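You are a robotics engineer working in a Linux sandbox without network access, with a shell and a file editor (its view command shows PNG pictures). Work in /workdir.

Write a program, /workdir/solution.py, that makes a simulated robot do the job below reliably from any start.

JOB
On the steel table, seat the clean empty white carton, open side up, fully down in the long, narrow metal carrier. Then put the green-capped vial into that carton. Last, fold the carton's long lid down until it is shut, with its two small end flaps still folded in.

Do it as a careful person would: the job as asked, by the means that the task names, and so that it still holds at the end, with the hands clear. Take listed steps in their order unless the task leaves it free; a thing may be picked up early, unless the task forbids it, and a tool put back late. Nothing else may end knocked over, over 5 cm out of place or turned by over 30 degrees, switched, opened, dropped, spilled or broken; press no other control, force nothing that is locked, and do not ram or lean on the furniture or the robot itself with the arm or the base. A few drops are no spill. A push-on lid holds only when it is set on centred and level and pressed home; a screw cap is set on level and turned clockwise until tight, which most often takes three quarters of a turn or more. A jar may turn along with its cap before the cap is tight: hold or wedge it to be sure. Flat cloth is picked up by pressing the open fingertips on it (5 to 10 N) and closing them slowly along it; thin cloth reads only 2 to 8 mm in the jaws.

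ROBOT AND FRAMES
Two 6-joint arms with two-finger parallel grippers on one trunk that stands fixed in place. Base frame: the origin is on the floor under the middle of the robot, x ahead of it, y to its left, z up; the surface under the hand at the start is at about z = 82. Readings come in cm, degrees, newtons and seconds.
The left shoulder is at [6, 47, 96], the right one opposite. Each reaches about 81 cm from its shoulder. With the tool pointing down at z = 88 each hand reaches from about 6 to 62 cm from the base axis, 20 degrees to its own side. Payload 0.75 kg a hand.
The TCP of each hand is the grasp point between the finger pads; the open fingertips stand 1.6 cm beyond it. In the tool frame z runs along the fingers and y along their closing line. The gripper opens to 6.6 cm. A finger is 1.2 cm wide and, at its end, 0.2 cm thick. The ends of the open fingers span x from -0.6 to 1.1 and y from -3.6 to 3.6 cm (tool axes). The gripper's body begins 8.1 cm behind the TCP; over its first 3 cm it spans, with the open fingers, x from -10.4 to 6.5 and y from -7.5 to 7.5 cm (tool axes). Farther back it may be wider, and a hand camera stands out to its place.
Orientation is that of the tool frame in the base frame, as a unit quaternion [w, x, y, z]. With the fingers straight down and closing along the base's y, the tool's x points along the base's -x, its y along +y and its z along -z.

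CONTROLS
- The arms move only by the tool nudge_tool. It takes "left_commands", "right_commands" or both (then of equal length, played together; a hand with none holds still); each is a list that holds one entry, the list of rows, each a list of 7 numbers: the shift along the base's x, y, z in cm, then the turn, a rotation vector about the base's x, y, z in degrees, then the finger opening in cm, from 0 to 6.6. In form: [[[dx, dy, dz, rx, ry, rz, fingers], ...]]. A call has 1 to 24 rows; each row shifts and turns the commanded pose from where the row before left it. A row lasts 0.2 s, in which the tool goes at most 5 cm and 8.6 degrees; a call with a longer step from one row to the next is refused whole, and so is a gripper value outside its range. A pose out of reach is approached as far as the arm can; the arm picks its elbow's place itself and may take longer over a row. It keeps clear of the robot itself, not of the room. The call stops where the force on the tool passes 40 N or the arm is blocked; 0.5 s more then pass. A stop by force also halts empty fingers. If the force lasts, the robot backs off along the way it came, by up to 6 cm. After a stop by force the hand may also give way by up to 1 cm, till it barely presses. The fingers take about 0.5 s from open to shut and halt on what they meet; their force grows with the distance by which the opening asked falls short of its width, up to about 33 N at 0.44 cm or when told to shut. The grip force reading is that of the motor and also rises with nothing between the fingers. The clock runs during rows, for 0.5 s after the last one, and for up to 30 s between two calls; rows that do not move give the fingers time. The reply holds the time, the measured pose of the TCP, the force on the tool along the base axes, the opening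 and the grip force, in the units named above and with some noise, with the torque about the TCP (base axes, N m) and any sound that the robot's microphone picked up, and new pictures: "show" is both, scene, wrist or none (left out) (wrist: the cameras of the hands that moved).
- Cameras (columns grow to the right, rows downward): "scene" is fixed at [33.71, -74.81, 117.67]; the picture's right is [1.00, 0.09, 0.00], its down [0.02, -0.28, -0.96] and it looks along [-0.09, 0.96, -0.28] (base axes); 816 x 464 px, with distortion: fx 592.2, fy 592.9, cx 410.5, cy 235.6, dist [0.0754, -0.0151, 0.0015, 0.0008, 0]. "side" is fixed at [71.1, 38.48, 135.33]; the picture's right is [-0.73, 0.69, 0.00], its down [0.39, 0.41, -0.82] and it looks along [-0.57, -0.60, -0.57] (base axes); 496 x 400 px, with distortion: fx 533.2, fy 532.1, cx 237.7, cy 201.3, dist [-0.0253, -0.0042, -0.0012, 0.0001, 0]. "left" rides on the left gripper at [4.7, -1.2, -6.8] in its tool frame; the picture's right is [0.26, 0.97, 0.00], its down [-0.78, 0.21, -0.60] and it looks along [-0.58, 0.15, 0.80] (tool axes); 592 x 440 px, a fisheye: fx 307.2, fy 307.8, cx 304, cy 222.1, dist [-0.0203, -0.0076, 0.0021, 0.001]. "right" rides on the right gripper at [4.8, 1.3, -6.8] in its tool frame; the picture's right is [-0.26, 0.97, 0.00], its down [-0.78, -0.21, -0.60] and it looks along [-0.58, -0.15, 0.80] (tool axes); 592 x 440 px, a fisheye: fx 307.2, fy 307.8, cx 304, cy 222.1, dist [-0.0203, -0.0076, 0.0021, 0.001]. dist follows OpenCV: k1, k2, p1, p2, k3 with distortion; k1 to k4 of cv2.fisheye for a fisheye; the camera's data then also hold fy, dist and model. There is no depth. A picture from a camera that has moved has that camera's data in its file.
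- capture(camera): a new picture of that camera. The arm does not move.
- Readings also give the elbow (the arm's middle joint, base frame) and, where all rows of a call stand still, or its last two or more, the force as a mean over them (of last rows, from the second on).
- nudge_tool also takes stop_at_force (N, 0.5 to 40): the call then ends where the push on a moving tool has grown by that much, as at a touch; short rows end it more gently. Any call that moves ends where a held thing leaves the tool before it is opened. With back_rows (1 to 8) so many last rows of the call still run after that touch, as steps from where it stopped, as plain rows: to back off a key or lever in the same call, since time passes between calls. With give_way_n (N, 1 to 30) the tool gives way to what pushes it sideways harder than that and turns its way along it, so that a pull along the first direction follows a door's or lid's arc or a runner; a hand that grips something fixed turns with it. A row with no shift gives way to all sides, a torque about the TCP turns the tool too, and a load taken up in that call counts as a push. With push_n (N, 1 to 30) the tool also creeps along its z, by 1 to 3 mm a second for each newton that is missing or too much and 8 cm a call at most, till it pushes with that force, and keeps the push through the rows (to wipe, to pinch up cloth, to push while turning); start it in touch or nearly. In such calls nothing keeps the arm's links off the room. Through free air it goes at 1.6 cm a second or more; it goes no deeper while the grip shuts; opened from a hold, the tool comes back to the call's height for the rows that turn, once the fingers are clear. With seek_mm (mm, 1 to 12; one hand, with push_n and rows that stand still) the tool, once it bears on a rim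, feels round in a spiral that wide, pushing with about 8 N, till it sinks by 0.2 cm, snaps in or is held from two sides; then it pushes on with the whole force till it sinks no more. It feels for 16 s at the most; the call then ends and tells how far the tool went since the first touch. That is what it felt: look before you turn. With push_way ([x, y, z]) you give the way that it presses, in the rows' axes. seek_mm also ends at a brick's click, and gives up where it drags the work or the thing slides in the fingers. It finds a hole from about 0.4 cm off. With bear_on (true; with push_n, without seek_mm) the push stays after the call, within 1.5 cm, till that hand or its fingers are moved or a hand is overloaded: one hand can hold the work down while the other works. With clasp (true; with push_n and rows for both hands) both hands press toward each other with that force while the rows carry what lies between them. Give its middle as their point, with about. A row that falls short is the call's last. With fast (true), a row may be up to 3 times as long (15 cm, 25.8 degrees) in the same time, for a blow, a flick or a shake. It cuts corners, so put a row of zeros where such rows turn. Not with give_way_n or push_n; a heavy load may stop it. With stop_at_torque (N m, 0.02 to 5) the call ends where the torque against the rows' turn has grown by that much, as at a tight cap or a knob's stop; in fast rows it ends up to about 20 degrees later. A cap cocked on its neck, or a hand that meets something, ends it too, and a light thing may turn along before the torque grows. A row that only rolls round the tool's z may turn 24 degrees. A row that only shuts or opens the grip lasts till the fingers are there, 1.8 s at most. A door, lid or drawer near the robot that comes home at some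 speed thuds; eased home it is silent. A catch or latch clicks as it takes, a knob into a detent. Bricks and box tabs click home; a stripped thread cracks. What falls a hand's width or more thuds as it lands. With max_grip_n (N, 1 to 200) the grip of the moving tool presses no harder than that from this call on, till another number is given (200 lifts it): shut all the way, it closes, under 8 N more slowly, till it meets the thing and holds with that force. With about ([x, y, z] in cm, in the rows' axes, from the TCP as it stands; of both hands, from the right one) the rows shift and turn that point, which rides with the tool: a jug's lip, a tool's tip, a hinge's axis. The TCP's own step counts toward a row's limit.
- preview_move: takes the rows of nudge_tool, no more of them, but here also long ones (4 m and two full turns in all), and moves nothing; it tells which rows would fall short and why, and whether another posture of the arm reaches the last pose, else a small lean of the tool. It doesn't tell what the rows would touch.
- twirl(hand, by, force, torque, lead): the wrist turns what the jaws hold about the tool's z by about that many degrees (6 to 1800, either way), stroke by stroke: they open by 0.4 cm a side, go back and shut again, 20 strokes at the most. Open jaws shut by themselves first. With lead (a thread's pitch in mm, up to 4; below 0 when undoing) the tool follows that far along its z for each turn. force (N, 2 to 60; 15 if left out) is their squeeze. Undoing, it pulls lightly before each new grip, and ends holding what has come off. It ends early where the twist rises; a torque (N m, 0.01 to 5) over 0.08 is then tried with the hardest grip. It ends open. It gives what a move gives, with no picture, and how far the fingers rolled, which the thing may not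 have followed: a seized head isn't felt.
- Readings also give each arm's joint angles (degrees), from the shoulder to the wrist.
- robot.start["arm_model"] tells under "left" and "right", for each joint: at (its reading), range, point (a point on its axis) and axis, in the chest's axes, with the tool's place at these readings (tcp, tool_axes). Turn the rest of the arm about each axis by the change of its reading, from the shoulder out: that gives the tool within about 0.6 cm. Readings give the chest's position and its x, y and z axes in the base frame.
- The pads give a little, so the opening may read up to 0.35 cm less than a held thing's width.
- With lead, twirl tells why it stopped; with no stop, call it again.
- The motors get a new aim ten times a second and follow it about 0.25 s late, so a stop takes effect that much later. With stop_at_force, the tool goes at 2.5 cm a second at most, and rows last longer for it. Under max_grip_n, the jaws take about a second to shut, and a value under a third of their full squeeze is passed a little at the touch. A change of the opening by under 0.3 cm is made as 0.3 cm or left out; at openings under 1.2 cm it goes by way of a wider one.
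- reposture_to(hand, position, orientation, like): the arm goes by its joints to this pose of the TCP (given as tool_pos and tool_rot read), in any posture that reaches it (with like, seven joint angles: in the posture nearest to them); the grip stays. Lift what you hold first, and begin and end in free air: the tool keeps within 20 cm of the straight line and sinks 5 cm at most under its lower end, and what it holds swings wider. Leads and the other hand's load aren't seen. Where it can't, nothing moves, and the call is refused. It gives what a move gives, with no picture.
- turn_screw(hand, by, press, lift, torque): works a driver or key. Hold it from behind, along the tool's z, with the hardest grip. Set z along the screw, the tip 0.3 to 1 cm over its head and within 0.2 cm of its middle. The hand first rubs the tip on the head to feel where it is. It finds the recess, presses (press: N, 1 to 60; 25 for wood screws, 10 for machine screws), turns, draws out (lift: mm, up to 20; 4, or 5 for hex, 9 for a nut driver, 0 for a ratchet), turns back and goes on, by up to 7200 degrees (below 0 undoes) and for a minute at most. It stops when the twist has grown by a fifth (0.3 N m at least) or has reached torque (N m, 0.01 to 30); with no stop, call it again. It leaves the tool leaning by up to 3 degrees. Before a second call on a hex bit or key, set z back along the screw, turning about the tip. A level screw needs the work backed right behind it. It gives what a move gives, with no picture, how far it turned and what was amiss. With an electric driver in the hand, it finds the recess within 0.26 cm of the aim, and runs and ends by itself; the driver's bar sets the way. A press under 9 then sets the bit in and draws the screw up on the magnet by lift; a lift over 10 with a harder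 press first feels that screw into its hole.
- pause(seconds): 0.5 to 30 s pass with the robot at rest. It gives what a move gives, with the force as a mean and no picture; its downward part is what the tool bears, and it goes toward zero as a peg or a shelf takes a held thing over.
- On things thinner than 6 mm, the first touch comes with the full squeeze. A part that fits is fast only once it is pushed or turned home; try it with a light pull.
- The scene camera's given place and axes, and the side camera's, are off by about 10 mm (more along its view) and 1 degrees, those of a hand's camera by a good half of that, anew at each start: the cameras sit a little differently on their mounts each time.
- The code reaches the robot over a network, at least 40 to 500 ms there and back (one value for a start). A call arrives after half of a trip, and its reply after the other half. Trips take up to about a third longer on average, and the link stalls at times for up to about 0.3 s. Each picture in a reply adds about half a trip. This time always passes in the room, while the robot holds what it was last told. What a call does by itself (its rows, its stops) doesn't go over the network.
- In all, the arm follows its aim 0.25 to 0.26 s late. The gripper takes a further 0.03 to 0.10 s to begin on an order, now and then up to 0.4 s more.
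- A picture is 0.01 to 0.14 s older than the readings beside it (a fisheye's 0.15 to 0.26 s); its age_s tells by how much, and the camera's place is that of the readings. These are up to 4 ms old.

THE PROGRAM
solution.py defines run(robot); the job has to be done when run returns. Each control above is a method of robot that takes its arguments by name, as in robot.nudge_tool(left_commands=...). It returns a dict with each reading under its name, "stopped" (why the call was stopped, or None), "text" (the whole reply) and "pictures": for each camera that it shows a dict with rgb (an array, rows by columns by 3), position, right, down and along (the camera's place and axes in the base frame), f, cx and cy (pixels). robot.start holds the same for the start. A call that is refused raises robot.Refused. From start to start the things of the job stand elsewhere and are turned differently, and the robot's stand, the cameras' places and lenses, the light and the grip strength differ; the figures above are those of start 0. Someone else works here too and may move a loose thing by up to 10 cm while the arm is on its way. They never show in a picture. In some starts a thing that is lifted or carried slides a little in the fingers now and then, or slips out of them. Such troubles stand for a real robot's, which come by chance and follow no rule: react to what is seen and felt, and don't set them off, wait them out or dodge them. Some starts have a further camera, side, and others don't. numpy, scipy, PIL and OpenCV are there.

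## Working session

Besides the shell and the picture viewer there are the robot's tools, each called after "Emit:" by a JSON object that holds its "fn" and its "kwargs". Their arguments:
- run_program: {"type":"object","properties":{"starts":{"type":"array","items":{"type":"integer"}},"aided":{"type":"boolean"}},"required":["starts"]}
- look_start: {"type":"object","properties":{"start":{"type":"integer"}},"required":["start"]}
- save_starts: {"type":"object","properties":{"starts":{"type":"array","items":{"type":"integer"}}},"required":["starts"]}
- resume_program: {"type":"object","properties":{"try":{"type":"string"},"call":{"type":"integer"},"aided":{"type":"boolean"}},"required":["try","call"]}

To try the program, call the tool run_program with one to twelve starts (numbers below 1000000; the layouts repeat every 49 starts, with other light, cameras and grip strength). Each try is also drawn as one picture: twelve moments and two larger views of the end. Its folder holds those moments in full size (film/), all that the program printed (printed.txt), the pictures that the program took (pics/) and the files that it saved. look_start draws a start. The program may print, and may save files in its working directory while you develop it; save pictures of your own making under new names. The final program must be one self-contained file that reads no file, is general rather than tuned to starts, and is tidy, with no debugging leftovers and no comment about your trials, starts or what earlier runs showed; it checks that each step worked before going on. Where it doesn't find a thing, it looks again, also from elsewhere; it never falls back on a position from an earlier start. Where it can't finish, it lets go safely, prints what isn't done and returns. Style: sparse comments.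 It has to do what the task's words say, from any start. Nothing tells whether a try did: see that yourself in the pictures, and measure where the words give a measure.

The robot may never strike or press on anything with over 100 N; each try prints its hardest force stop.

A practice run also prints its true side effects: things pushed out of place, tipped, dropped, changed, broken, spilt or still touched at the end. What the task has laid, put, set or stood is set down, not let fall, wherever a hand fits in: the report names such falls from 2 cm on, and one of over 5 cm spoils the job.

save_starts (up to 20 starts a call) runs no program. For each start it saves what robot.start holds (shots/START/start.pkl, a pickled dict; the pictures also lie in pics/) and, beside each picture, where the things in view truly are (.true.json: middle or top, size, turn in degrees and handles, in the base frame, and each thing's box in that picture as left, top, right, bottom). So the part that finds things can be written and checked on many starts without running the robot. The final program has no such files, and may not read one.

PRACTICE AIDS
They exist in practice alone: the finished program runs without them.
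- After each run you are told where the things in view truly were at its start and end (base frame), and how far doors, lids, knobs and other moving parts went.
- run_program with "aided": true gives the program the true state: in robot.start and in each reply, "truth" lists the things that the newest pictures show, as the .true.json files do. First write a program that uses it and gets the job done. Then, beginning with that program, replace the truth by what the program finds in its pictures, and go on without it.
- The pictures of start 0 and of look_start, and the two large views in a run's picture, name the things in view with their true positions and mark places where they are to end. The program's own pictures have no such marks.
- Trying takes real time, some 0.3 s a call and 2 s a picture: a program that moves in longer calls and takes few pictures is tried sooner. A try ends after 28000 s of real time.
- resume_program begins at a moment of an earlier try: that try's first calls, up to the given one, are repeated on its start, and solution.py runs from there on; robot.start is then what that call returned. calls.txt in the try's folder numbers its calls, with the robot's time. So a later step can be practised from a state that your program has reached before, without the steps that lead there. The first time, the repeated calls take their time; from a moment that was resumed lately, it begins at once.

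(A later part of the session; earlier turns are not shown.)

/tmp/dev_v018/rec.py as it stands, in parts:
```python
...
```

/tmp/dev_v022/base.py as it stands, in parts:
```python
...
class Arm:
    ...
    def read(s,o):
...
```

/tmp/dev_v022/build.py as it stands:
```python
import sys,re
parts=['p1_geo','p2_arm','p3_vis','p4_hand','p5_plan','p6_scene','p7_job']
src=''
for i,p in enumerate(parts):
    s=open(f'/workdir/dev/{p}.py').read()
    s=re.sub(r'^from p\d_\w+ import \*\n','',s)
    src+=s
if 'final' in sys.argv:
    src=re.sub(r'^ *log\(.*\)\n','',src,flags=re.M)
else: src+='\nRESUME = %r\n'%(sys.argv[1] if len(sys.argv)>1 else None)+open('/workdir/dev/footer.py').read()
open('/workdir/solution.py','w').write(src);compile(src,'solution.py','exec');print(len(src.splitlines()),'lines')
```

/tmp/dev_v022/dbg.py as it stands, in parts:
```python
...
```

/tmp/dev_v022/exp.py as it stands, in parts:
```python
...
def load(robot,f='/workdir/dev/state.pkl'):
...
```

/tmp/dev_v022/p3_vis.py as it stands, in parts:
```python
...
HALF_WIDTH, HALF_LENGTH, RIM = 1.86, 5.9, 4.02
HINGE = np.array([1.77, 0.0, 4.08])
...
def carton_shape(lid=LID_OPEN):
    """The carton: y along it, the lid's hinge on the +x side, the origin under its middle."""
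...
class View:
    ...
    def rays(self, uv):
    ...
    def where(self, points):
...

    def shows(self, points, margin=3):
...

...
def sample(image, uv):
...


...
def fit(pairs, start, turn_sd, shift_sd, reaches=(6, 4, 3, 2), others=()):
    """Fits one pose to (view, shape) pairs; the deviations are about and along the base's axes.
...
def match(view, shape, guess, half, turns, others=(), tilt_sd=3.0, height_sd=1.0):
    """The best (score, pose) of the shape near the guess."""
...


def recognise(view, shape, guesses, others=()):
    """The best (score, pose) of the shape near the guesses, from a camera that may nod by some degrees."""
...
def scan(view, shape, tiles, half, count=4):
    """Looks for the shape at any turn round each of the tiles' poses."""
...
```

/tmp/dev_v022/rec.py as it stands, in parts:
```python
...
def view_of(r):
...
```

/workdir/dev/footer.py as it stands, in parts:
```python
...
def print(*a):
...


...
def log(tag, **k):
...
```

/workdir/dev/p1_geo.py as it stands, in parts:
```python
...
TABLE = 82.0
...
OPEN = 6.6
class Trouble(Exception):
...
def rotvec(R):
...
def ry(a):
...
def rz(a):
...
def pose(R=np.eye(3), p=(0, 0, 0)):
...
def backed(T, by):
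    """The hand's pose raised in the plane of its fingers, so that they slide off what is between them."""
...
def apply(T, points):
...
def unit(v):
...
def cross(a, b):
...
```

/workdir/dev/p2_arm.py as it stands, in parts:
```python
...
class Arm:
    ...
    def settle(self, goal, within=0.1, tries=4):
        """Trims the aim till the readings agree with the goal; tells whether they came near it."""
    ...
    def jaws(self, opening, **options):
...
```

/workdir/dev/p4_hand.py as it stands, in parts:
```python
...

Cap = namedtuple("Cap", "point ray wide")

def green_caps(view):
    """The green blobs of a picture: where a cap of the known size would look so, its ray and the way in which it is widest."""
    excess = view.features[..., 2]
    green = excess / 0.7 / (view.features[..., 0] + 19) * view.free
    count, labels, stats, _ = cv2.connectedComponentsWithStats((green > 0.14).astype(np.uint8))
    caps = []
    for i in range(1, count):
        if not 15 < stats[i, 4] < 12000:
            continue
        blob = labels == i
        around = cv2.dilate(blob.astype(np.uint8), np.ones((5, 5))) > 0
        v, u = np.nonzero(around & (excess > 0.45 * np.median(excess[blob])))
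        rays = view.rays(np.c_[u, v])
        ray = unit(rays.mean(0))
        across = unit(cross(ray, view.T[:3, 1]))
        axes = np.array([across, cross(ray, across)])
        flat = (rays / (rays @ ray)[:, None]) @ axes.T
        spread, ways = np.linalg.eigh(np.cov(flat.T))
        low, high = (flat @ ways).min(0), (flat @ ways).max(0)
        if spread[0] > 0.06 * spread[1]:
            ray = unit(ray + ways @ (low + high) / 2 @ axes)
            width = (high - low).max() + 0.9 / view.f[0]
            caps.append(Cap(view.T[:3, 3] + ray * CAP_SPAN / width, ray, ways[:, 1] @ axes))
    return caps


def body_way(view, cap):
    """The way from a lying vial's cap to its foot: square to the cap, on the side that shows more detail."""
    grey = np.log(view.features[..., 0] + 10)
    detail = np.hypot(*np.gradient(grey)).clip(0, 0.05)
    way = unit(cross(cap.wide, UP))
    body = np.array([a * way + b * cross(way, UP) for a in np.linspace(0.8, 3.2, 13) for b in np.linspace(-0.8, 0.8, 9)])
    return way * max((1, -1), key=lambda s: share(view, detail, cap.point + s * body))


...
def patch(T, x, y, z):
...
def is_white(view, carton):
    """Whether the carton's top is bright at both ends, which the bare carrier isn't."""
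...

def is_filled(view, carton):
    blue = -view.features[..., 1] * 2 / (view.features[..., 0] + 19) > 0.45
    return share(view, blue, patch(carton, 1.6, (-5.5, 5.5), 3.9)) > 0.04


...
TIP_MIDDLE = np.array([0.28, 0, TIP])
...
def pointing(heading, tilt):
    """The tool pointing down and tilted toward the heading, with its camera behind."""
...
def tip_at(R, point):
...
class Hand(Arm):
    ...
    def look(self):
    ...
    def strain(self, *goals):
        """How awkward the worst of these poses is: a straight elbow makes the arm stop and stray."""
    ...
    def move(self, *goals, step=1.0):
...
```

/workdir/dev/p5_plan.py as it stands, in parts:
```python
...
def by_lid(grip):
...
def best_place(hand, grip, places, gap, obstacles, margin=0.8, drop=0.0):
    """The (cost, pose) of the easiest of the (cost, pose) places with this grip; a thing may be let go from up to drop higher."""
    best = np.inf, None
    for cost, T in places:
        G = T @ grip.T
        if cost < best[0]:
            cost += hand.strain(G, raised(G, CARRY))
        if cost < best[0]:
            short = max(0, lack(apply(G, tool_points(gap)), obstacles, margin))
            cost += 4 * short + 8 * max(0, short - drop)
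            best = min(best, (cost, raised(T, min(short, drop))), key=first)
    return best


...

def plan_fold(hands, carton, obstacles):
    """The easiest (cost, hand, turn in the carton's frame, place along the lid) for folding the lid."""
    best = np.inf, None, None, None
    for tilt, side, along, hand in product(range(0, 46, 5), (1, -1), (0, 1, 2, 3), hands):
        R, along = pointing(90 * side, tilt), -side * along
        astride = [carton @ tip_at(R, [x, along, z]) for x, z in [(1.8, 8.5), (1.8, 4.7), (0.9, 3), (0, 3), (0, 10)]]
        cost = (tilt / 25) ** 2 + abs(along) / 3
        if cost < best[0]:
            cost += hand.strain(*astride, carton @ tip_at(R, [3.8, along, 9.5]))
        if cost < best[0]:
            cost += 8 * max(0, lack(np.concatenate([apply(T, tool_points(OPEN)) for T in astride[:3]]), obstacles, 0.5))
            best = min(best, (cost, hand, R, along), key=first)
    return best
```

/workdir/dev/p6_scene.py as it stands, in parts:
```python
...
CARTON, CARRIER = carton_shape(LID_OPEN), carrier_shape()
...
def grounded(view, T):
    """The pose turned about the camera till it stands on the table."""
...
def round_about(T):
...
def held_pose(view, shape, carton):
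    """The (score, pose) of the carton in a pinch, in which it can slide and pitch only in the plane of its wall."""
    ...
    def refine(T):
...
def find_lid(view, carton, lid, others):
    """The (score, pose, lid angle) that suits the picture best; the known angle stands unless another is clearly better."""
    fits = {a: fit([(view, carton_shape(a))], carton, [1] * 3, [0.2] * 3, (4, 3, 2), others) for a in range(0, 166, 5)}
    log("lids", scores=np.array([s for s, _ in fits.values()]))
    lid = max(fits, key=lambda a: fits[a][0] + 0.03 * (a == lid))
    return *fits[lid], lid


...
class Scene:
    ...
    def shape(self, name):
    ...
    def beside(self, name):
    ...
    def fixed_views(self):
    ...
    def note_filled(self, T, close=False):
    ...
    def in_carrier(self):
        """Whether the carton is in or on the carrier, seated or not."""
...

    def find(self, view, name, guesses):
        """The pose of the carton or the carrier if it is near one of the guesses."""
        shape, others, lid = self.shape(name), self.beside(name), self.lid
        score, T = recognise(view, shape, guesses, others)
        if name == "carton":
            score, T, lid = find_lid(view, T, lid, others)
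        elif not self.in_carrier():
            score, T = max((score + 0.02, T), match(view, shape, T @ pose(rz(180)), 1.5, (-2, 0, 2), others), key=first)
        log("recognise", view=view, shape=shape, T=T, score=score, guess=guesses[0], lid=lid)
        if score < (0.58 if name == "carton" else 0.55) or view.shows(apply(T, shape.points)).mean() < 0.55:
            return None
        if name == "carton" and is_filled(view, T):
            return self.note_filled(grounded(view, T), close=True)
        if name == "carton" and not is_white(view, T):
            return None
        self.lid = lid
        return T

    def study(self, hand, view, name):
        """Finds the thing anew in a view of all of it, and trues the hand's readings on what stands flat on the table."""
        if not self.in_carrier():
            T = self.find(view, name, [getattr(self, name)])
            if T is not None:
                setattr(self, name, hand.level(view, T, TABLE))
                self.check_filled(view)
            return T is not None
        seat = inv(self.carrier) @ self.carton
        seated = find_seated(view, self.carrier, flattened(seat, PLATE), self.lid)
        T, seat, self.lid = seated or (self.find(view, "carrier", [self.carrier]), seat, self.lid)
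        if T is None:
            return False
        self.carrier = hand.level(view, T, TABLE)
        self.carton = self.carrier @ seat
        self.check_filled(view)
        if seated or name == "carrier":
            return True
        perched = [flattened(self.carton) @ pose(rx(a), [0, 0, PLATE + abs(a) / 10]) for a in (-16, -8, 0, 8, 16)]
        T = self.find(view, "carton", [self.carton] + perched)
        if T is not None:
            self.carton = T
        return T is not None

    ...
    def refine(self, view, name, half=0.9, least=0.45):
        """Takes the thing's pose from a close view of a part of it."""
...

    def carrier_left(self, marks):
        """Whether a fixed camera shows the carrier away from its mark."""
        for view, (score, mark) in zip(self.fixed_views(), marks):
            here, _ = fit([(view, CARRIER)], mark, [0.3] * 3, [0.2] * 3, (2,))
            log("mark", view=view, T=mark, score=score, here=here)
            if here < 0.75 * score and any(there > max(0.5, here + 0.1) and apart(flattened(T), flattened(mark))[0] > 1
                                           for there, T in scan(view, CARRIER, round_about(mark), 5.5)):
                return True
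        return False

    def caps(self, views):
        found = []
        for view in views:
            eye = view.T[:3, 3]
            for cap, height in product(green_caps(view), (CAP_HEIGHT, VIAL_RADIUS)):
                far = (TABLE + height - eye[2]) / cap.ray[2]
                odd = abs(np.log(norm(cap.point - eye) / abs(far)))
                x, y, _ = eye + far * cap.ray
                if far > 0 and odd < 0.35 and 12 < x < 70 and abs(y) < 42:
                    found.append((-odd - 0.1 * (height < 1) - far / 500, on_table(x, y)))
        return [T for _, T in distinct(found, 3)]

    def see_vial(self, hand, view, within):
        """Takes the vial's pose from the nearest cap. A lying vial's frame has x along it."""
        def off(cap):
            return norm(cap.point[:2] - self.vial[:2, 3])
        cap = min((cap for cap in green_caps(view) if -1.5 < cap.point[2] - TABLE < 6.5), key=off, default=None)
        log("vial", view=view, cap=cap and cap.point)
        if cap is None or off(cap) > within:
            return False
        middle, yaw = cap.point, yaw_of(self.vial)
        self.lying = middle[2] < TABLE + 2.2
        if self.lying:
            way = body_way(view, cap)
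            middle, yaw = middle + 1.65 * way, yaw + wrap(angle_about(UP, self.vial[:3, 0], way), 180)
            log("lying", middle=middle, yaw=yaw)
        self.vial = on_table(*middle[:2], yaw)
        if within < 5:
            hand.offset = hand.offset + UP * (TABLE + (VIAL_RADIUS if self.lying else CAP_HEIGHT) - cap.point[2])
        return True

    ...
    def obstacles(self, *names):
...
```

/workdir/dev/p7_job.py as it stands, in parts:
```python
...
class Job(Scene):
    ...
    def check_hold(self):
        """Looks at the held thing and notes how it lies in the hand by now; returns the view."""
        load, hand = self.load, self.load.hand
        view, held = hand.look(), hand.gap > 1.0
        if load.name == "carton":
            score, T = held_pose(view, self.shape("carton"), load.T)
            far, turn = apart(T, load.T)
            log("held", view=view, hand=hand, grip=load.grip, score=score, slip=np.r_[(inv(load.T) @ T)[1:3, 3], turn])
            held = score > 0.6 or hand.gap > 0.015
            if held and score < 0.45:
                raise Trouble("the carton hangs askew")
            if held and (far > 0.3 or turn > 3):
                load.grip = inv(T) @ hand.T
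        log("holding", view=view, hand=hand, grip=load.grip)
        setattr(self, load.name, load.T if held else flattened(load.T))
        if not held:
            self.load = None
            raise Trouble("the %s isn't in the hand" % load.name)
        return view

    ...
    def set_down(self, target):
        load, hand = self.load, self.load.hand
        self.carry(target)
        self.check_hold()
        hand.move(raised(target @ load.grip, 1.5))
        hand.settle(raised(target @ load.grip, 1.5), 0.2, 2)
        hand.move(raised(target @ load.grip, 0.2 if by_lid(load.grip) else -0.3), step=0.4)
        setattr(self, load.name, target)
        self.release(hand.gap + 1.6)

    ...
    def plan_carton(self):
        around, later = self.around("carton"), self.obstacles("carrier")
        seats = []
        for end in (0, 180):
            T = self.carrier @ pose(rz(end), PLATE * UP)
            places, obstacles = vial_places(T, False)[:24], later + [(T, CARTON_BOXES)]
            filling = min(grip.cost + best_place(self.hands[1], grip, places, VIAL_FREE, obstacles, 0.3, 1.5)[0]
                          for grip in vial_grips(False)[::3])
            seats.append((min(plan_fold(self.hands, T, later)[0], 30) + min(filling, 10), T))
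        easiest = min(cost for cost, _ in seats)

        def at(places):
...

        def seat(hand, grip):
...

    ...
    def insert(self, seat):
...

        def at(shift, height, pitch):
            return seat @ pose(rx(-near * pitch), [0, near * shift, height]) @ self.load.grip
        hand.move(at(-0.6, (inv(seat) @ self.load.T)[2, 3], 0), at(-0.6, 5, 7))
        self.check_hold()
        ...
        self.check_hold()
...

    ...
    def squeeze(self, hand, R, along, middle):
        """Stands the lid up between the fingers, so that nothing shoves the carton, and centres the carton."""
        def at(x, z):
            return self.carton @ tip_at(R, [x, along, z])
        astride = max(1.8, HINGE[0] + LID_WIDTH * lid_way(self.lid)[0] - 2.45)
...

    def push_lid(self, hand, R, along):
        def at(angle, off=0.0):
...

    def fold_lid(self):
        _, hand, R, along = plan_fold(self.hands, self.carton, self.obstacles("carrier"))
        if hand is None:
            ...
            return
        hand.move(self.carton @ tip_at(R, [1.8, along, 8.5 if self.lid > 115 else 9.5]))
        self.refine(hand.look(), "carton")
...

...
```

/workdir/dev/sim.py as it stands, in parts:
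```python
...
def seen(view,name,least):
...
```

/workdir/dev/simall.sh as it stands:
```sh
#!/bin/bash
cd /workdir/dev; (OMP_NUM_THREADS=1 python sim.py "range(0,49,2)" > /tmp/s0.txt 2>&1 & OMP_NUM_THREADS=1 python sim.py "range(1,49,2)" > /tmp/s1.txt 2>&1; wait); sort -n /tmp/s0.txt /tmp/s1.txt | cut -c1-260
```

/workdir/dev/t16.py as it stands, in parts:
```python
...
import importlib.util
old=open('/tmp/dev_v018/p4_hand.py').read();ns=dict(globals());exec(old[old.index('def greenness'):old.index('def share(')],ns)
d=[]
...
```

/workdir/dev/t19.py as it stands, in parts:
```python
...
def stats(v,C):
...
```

View /workdir/view/a.png

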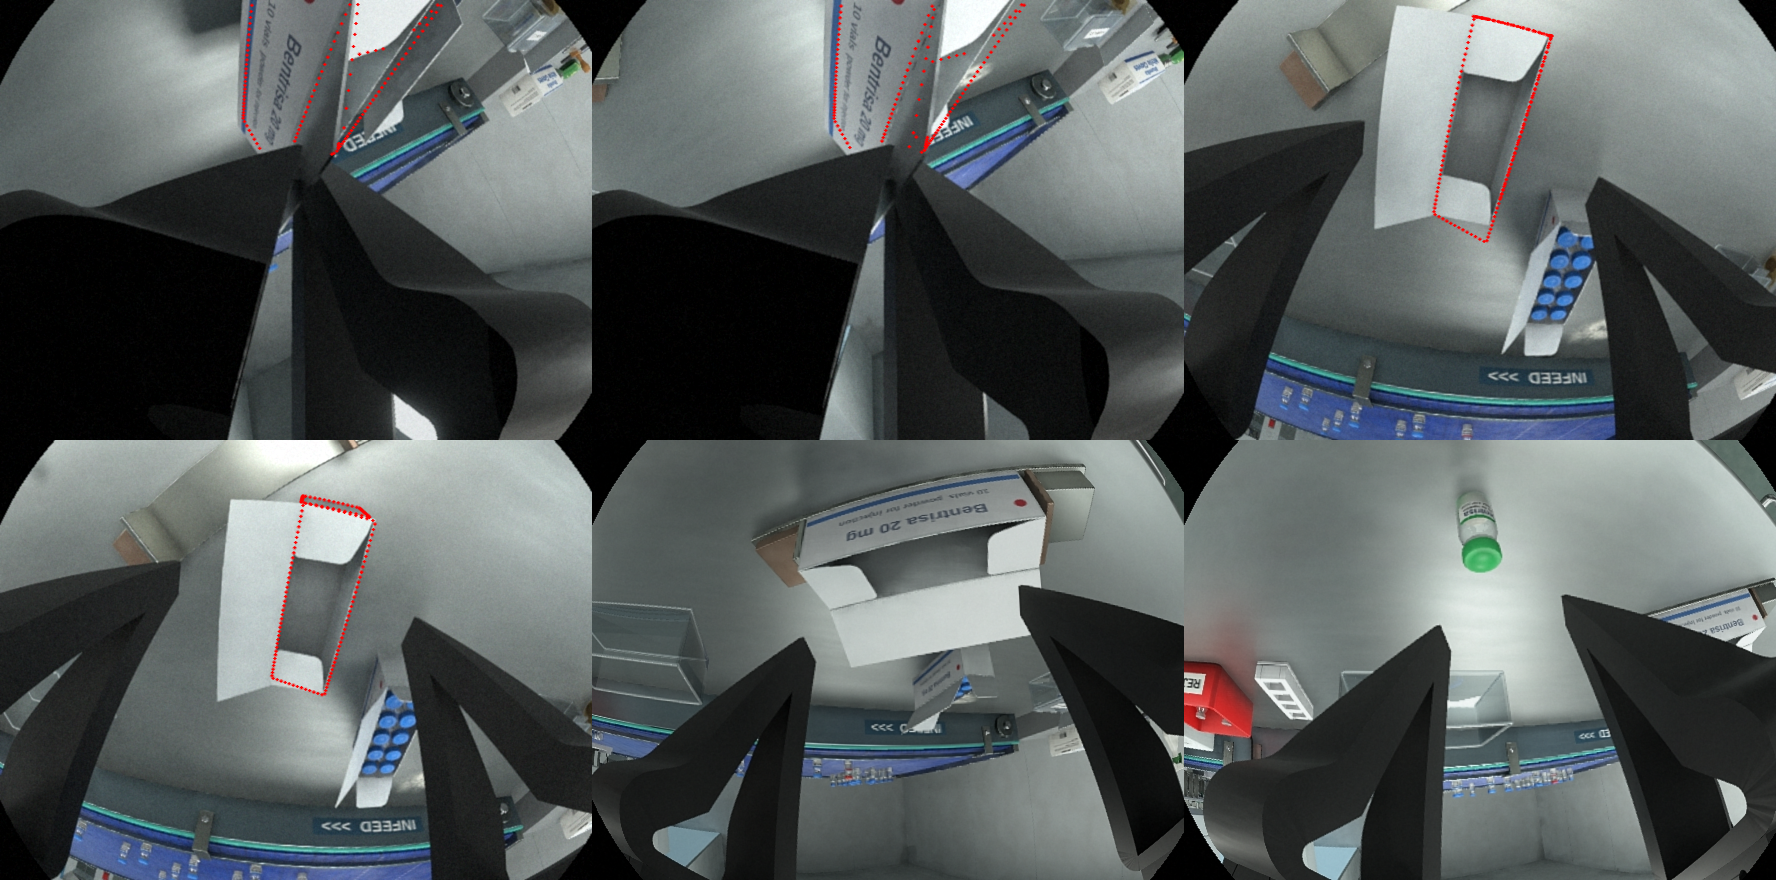

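```bash
cd /workdir/dev && cat > t20.py <<'E'
from rec import *
T=pickle.load(open('/workdir/runs/023_start129/trace.pkl','rb'))
for n,name,o,t,h in T[38:48]+T[143:154]:
    if 'left_tool_pos' in o: print(n,name,o['left_joint angles'],o['left_tool_pos'],h[0][2].round(1),rotvec(h[0][1]).round(1),h[0][3].round(1),h[0][4].round())
import builtins;builtins.log=lambda *a,**k:None
for f in sorted(glob.glob('/workdir/runs/02[03]_*/records.pkl')):
    out=[]
    for r in pickle.load(open(f,'rb')):
        if r['tag']=='vial' and r['cap'] is not None and r['truth']['vt']<10 and r['truth']['V'][2]<83.9:
            v=view_of(r);ex=v.features[...,2];g=ex/0.7/(v.features[...,0]+19)*v.free
            n,lab,st,ce=cv2.connectedComponentsWithStats((g>.14).astype(np.uint8));uv=v.where(r['cap'][None])[0]
            i=1+np.argmin(norm(ce[1:]-uv,axis=1));b=lab==i;ar=cv2.dilate(b.astype(np.uint8),np.ones((5,5)))>0
            vv,uu=np.nonzero(ar&(ex>.45*np.median(ex[b])));rays=v.rays(np.c_[uu,vv]);ray=unit(rays.mean(0));w=np.linalg.eigvalsh(np.cov((rays/(rays@ray)[:,None]).T))
            out.append(f"e{np.degrees(np.arcsin(-ray[2])):.0f} r{np.sqrt(w[1]/w[2]):.2f} z{r['cap'][2]-82:.1f}")
    print(f.split('/')[-2],' | '.join(out[:6]))
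E
python t20.py
```

```text
39 nudge_tool [37.8, 27.3, 0.0, 92.1, 39.8, 38.6, -72.7] [43.82, 7.49, 89.24] [ 0.   0.  -0.7] [ 1.4  2.7 -0. ] [0. 0. 0. 0. 0. 0.] [ 38.  27.  92.  40.  39. -73.]
40 nudge_tool [37.9, 27.2, 0.0, 92.0, 39.7, 38.7, -72.5] [43.8, 7.47, 89.35] [ 0.   0.  -0.7] [ 1.4  2.7 -0. ] [0. 0. 0. 0. 0. 0.] [ 38.  27.  92.  40.  39. -73.]
42 nudge_tool [33.7, 58.0, 0.0, 28.2, 16.7, 59.3, -29.9] [61.37, 4.23, 93.09] [ 0.   0.  -0.8] [ 1.3  2.4 -0. ] [0. 0. 0. 0. 0. 0.] [ 34.  58.  29.  17.  59. -30.]
45 nudge_tool [33.6, 58.7, 0.0, 27.0, 16.5, 59.9, -29.8] [61.44, 4.19, 92.97] [ 0.   0.  -0.8] [ 1.3  2.4 -0. ] [0. 0. 0. 0. 0. 0.] [ 34.  58.  29.  17.  59. -30.]
144 nudge_tool [33.8, 55.6, 0.0, 33.0, 17.1, 56.9, -30.8] [60.93, 4.33, 93.02] [ 0.   0.  -0.8] [1.3 2.7 0. ] [-0.  -0.  -0.   0.3 -0.1 -0.2] [ 34.  56.  32.  17.  57. -30.]
147 nudge_tool [33.1, 50.6, 0.0, 47.0, 25.2, 42.7, -39.0] [61.14, 4.11, 92.43] [ 0.   0.  -0.8] [1.3 2.7 0. ] [-0.  -0.  -0.   0.3 -0.1 -0.2] [ 33.  51.  47.  25.  43. -39.]
148 nudge_tool [33.1, 50.5, 0.0, 47.8, 25.7, 42.5, -39.6] [60.99, 4.18, 92.03] [ 0.   0.  -0.8] [1.3 2.7 0. ] [-0.  -0.  -0.   0.3 -0.1 -0.2] [ 33.  51.  47.  25.  43. -39.]
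150 nudge_tool [33.0, 50.4, 0.0, 47.6, 25.7, 42.1, -39.6] [61.22, 4.18, 92.35] [ 0.   0.  -0.8] [1.3 2.7 0. ] [-0.   0.  -0.3  0.1 -0.1 -0. ] [ 33.  51.  47.  25.  43. -39.]
151 nudge_tool [33.9, 55.8, 0.0, 41.5, 18.8, 48.2, -34.1] [60.87, 4.34, 88.45] [ 0.   0.  -0.8] [1.3 2.7 0. ] [-0.   0.  -0.3  0.1 -0.1 -0. ] [ 34.  57.  41.  19.  49. -34.]
152 nudge_tool [33.8, 56.4, 0.0, 40.8, 18.8, 48.4, -33.8] [61.01, 4.37, 88.17] [ 0.   0.  -0.8] [1.3 2.7 0. ] [-0.1  0.5 -0.5  0.1  0.2  0.1] [ 34.  57.  40.  19.  49. -34.]
153 nudge_tool [33.7, 57.2, 0.0, 41.0, 19.5, 47.4, -34.3] [61.15, 4.31, 87.38] [ 0.   0.  -0.8] [1.3 2.7 0. ] [-0.1  0.5 -0.5  0.1  0.2  0.1] [ 34.  57.  41.  19.  47. -34.]
154 nudge_tool [33.7, 57.2, 0.0, 41.1, 19.7, 47.2, -34.4] [61.17, 4.3, 87.38] [ 0.   0.  -0.8] [1.3 2.7 0. ] [-0.1  0.5 -0.5  0.1  0.2  0.1] [ 34.  57.  41.  19.  47. -34.]
020_start10 e72 r0.96 z3.9 | e53 r0.96 z3.1 | e46 r0.94 z3.7
020_start18 e69 r0.99 z4.0 | e60 r0.98 z3.3 | e53 r0.96 z3.6
020_start19 e70 r0.99 z3.8 | e36 r0.83 z3.2 | e32 r0.79 z3.7
020_start28 e71 r0.98 z3.8 | e38 r0.87 z3.5 | e38 r0.86 z3.7
020_start31 e70 r0.98 z3.2 | e69 r0.98 z3.5 | e63 r0.98 z3.3 | e71 r0.97 z4.0 | e39 r0.89 z3.0 | e34 r0.82 z3.7
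020_start32 
023_start111 e65 r0.99 z4.0 | e52 r0.95 z3.1 | e47 r0.94 z3.6
023_start117 e72 r0.99 z4.2 | e38 r0.85 z2.6 | e32 r0.78 z3.7
023_start119 e75 r0.97 z3.9 | e69 r0.99 z3.5 | e67 r0.99 z3.6
023_start126 e71 r0.98 z3.8 | e51 r0.26 z1.1 | e76 r0.97 z3.0 | e45 r0.93 z3.0 | e37 r0.87 z3.6
023_start129 e78 r0.98 z3.7 | e69 r0.98 z3.6 | e65 r0.98 z3.5 | e71 r0.97 z4.3 | e41 r0.90 z3.1 | e36 r0.83 z3.5
023_start130 e72 r0.99 z3.3 | e61 r0.99 z3.4 | e55 r0.97 z3.3 | e60 r0.96 z3.4 | e34 r0.83 z3.7 | e30 r0.79 z3.7
```

```bash
cd /workdir/dev && cat > ed.py <<'E'
def sub(p,a,b,n=1):
    p='/workdir/dev/'+p;s=open(p).read();assert s.count(a)>=1,(p,a);assert n==0 or s.count(a)==n,(p,a,s.count(a));open(p,'w').write(s.replace(a,b))
def cut(p,a,b,new):
    p='/workdir/dev/'+p;s=open(p).read();assert s.count(a)==1,(p,a,s.count(a));i=s.index(a);j=s.index(b,i+1);open(p,'w').write(s[:i]+new+s[j:])
E
python - <<'E'
from ed import *
sub('p4_hand.py','Cap = namedtuple("Cap", "point ray wide")','Cap = namedtuple("Cap", "point ray wide roundness")')
sub('p4_hand.py','''    """The green blobs of a picture: where a cap of the known size would look so, its ray and the way in which it is widest."""''','''    """The green blobs of a picture, each placed where a cap would look that big. A label's band beside a cap is left out."""''')
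sub('p4_hand.py','''    for i in range(1, count):
        if not 15''','''    for i in 1 + np.argsort(-stats[1:, 4]):
        if not 15''')
sub('p4_hand.py','    count, labels, stats, _ =','    _, labels, stats, _ =')
sub('p4_hand.py','''        if spread[0] > 0.06 * spread[1]:
''','''        beside = any(norm(cross(cap.point - view.T[:3, 3], ray)) < 3.5 for cap in caps)
        if spread[0] > 0.05 * spread[1] and not beside:
''')
sub('p4_hand.py','ray, ways[:, 1] @ axes))','ray, ways[:, 1] @ axes, np.sqrt(spread[0] / spread[1])))')
sub('p4_hand.py','''def body_way(view, cap):''','''def lies(cap):
    """Whether the cap is too low and too narrow for a standing vial's."""
    standing = min(1, -cap.ray[2] + 0.3 * norm(cap.ray[:2]))
    return (cap.point[2] - TABLE - 2.2) / 1.4 + (cap.roundness / standing - 0.85) / 0.2 < 0


def body_way(view, cap):''')
sub('p6_scene.py','self.lying = middle[2] < TABLE + 2.2','self.lying = lies(cap)')
sub('p4_hand.py','''def is_filled(view, carton):''','''def is_covered(view, carton):
    """Whether the carton's top is evenly bright, with no mouth to be seen."""
    top = patch(carton, 1.2, (-5, 5), RIM)
    grey = sample(view.features[..., 0], view.where(top))[view.shows(top)]
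    return len(grey) > 20 and grey.std() < 0.12 * grey.mean()


def is_filled(view, carton):''')
sub('p6_scene.py','''    fits = {a: fit([(view, carton_shape(a))], carton, [1] * 3, [0.2] * 3, (4, 3, 2), others) for a in range(0, 166, 5)}
''','''    angles = range(0 if is_covered(view, carton) else 35, 166, 5)
    fits = {a: fit([(view, carton_shape(a))], carton, [1] * 3, [0.2] * 3, (4, 3, 2), others) for a in angles}
''')
cut('p6_scene.py','''        shape, others, lid = self.shape(name), self.beside(name), self.lid
''','''        log("recognise"''','''        shape, others, lid = self.shape(name), self.beside(name), self.lid
        if name == "carton":
            score = 0
            for angle in (self.lid, 145, 110):
                if score < 0.75:
                    found = find_lid(view, recognise(view, carton_shape(angle), guesses, others)[1], self.lid, others)
                    score, T, lid = max(found, (score and score + 0.02, *((T, lid) if score else found[1:])), key=first)
        else:
            score, T = recognise(view, shape, guesses, others)
            if not self.in_carrier():
                score, T = max((score + 0.02, T), match(view, shape, T @ pose(rz(180)), 1.5, (-2, 0, 2), others), key=first)
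''')
cut('p6_scene.py','''    def find(self, view, name, guesses):''','''    def study(''','''    def find_carrier(self, view):
        """The carrier's pose if it is near where it is thought to be, either way round."""
        others = self.beside("carrier")
        score, T = recognise(view, CARRIER, [self.carrier], others)
        if not self.in_carrier():
            score, T = max((score + 0.02, T), match(view, CARRIER, T @ pose(rz(180)), 1.5, (-2, 0, 2), others), key=first)
        log("recognise", view=view, shape=CARRIER, T=T, score=score, guess=self.carrier)
        if score > 0.55 and view.shows(apply(T, CARRIER.points)).mean() > 0.55:
            return T

    def find_carton(self, view, guesses):
        """The empty carton's pose if it is near one of the guesses; notes how its lid stands."""
        others, found = self.beside("carton"), []
        for lid in (self.lid, 145, 110):
            if all(score < 0.75 for score, _, _ in found):
                found.append(find_lid(view, recognise(view, carton_shape(lid), guesses, others)[1], self.lid, others))
        score, T, lid = max(found, key=first)
        log("recognise", view=view, shape=CARTON, T=T, score=score, guess=guesses[0], lid=lid)
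        if score > 0.58 and view.shows(apply(T, carton_shape(lid).points)).mean() > 0.55:
            if is_filled(view, T):
                self.note_filled(grounded(view, T), close=True)
            elif is_white(view, T):
                self.lid = lid
                return T

''')
sub('p6_scene.py','T = self.find(view, name, [getattr(self, name)])','T = self.find_carrier(view) if name == "carrier" else self.find_carton(view, [self.carton])')
sub('p6_scene.py','self.find(view, "carrier", [self.carrier])','self.find_carrier(view)')
sub('p6_scene.py','self.find(view, "carton", [self.carton] + perched)','self.find_carton(view, [self.carton] + perched)')
cut('p6_scene.py','''    def carrier_left(self, marks):''','''    def caps(''','''    def carrier_left(self, marks):
        """Whether no fixed camera shows the carrier at its mark, and one shows it elsewhere."""
        left = False
        for view, (score, mark) in zip(self.fixed_views(), marks):
            here, _ = fit([(view, CARRIER)], mark, [0.3] * 3, [0.2] * 3, (2,))
            log("mark", view=view, T=mark, score=score, here=here)
            if here > max(0.45, 0.75 * score):
                return False
            left |= any(there > max(0.55, here + 0.1) and norm(T[:2, 3] - mark[:2, 3]) > 1
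                        for there, T in scan(view, CARRIER, round_about(mark), 5.5))
        return left

''')
# lid grip
sub('p7_job.py','''        if load.name == "carton":
            score, T = held_pose(''','''        if load.name == "carton" and by_lid(load.grip):
            sagged = {a: load.T @ pose(ry(-a), HINGE - ry(-a) @ HINGE) for a in (0, 5, 10, 15, 20)}
            log("sag", s=np.array([held_pose(view, carton_shape(self.lid + a), T)[0] for a, T in sagged.items()]))
            held = any(held_pose(view, carton_shape(self.lid + a), T)[0] > 0.5 for a, T in sagged.items())
        elif load.name == "carton":
            score, T = held_pose(''')
sub('p7_job.py','0.2 if by_lid(load.grip) else -0.3','-0.1 if by_lid(load.grip) else -0.3')
sub('p7_job.py','hand.move(at(-0.6, (inv(seat) @ self.load.T)[2, 3], 0), at(-0.6, 5, 7))','hand.move(at(-0.6, 5, 7))')
# squeeze
cut('p5_plan.py','def plan_fold(','        if cost < best[0]:\n            cost += 8','''def astride(R, along, lid, front, height, gap=OPEN):
    """The pose in the carton's frame with one fingertip at the given place before the carton and the other behind the lid.
    The wider the lid stands and the fingers are, the more the hand leans with the lid."""
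    lean = np.interp(lid, (120, 130, 140, 150, 165), (0, 6, 13, 20, 28)) * max(0, gap - 4.7) / (OPEN - 4.7)
    return tip_at(ry(lean) @ R, [front, along, height + lean / 90] + ry(lean)[:, 0] * gap / 2)


def over_lid(R, along, lid):
    T = astride(R, along, lid, -1.5, 4.9)
    return backed(T, (3.6 if lid > 115 else 4.6) + OPEN / 2 * abs(T[2, 1]) * 2)


def plan_fold(hands, carton, lid, obstacles):
    """The easiest (cost, hand, turn in the carton's frame, place along the lid) for folding the lid."""
    best = np.inf, None, None, None
    for tilt, side, along, hand in product(range(0, 46, 5), (1, -1), (0, 1, 2, 3), hands):
        R, along = pointing(90 * side, tilt), -side * along
        wide = [carton @ T for T in (over_lid(R, along, lid), astride(R, along, lid, -1.5, 4.9), astride(R, along, lid, -2.4, 3))]
        cost = (tilt / 25) ** 2 + abs(along) / 3
        if cost < best[0]:
            cost += hand.strain(*wide, *(carton @ tip_at(R, [x, along, 10]) for x in (0, 3.8)))
''')
sub('p5_plan.py','OPEN / 2 * abs(T[2, 1]) * 2','OPEN * abs(T[2, 1])')
sub('p5_plan.py','for T in astride[:3]]','for T in wide]')
sub('p7_job.py','plan_fold(self.hands, T, later)','plan_fold(self.hands, T, self.lid, later)')
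sub('p7_job.py','plan_fold(self.hands, self.carton, self.obstacles("carrier"))','plan_fold(self.hands, self.carton, self.lid, self.obstacles("carrier"))')
cut('p7_job.py','''        def at(x, z):
            return self.carton @ tip_at(R, [x, along, z])''','''    def push_lid(''','''        def at(front, height, gap=OPEN):
            return self.carton @ astride(R, along, self.lid, front, height, gap)
        hand.move(at(-1.5, 4.9), at(-2.0, 4.9), step=0.7)
        self.refine(hand.look(), "carton")
        hand.move(at(-2.4, 4.9), step=0.4)
        hand.settle(at(-2.4, 4.9), 0.15, 2)
        hand.move(at(-2.4, 3), step=0.5)
        log("astride", err=(inv(self.carton) @ hand.T)[:3, 3] - (inv(self.carton) @ at(-2.4, 3))[:3, 3])
        if hand.T[2, 3] > at(-2.4, 3.8)[2, 3]:
            raise Trouble("a finger landed on the carton")
        for gap in (6.1, 5.6, 5.15, 4.7):
            hand.opening = gap
            hand.move(at(-2.35 + middle * min(1, (6.1 - gap) / 1.4), 3, gap), step=0.25)
        hand.settle(at(-2.35 + middle, 3, 4.7), 0.08, 3)
        hand.jaws(4.1)
        log("squeezed", middle=middle, at=apply(inv(self.carton) @ hand.T, TIP_MIDDLE))
        hand.jaws(5.2)
        self.carton = self.carton @ pose(p=[middle, 0, 0])
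        hand.move(self.carton @ tip_at(R, [0.3, along, 10]))

''')
sub('p7_job.py','hand.move(self.carton @ tip_at(R, [1.8, along, 8.5 if self.lid > 115 else 9.5]))','hand.move(self.carton @ over_lid(R, along, self.lid))')
E
sed -i 's/min(1, (6.1 - gap) \/ 1.4)/(6.1 - gap) \/ 1.4/' p7_job.py
bash simall.sh | grep -E '!!|\{|\[[a-z]|rror|e[23][0-9] |a[123]|^28'; cd ..; python dev/build.py
```

```text
13 sc:l t20 c6.5 <1.7/1> <2.5/1> lv:r t25 c1.7 L:r t30 a0 e39  1s
19 sc:l t40 c6.0 <1.7/1> lv:l t40 c8.7 drop1.2 L:l t45 a3 e50  2s
28 sc:l LID t54 c19.0 via[48. 12.] sc:l t10 c1.7 lv:r t30 c2.6 L:l t0 a0 e40 {('carton', 'pinch'): 2.2, ('carton', 'release'): 1.8} 2s
31 sc:l t40 c29.2 lv:r t0 c22.5 via[42. -9.] lv:l t40 c16.5 drop1.8 L:l t45 a2 e36 {('F', 'insert'): 1.3, ('F', 'release'): 0.7} 2s
32 sc:l t10 c16.2 via[47. 12.] sc:l t45 c9.7 <4.8/1> lv:r t10 c12.5 via[44. -6.] lv:l t40 c6.3 drop0.9 L:r t45 a3 e43  3s
1838 lines
```

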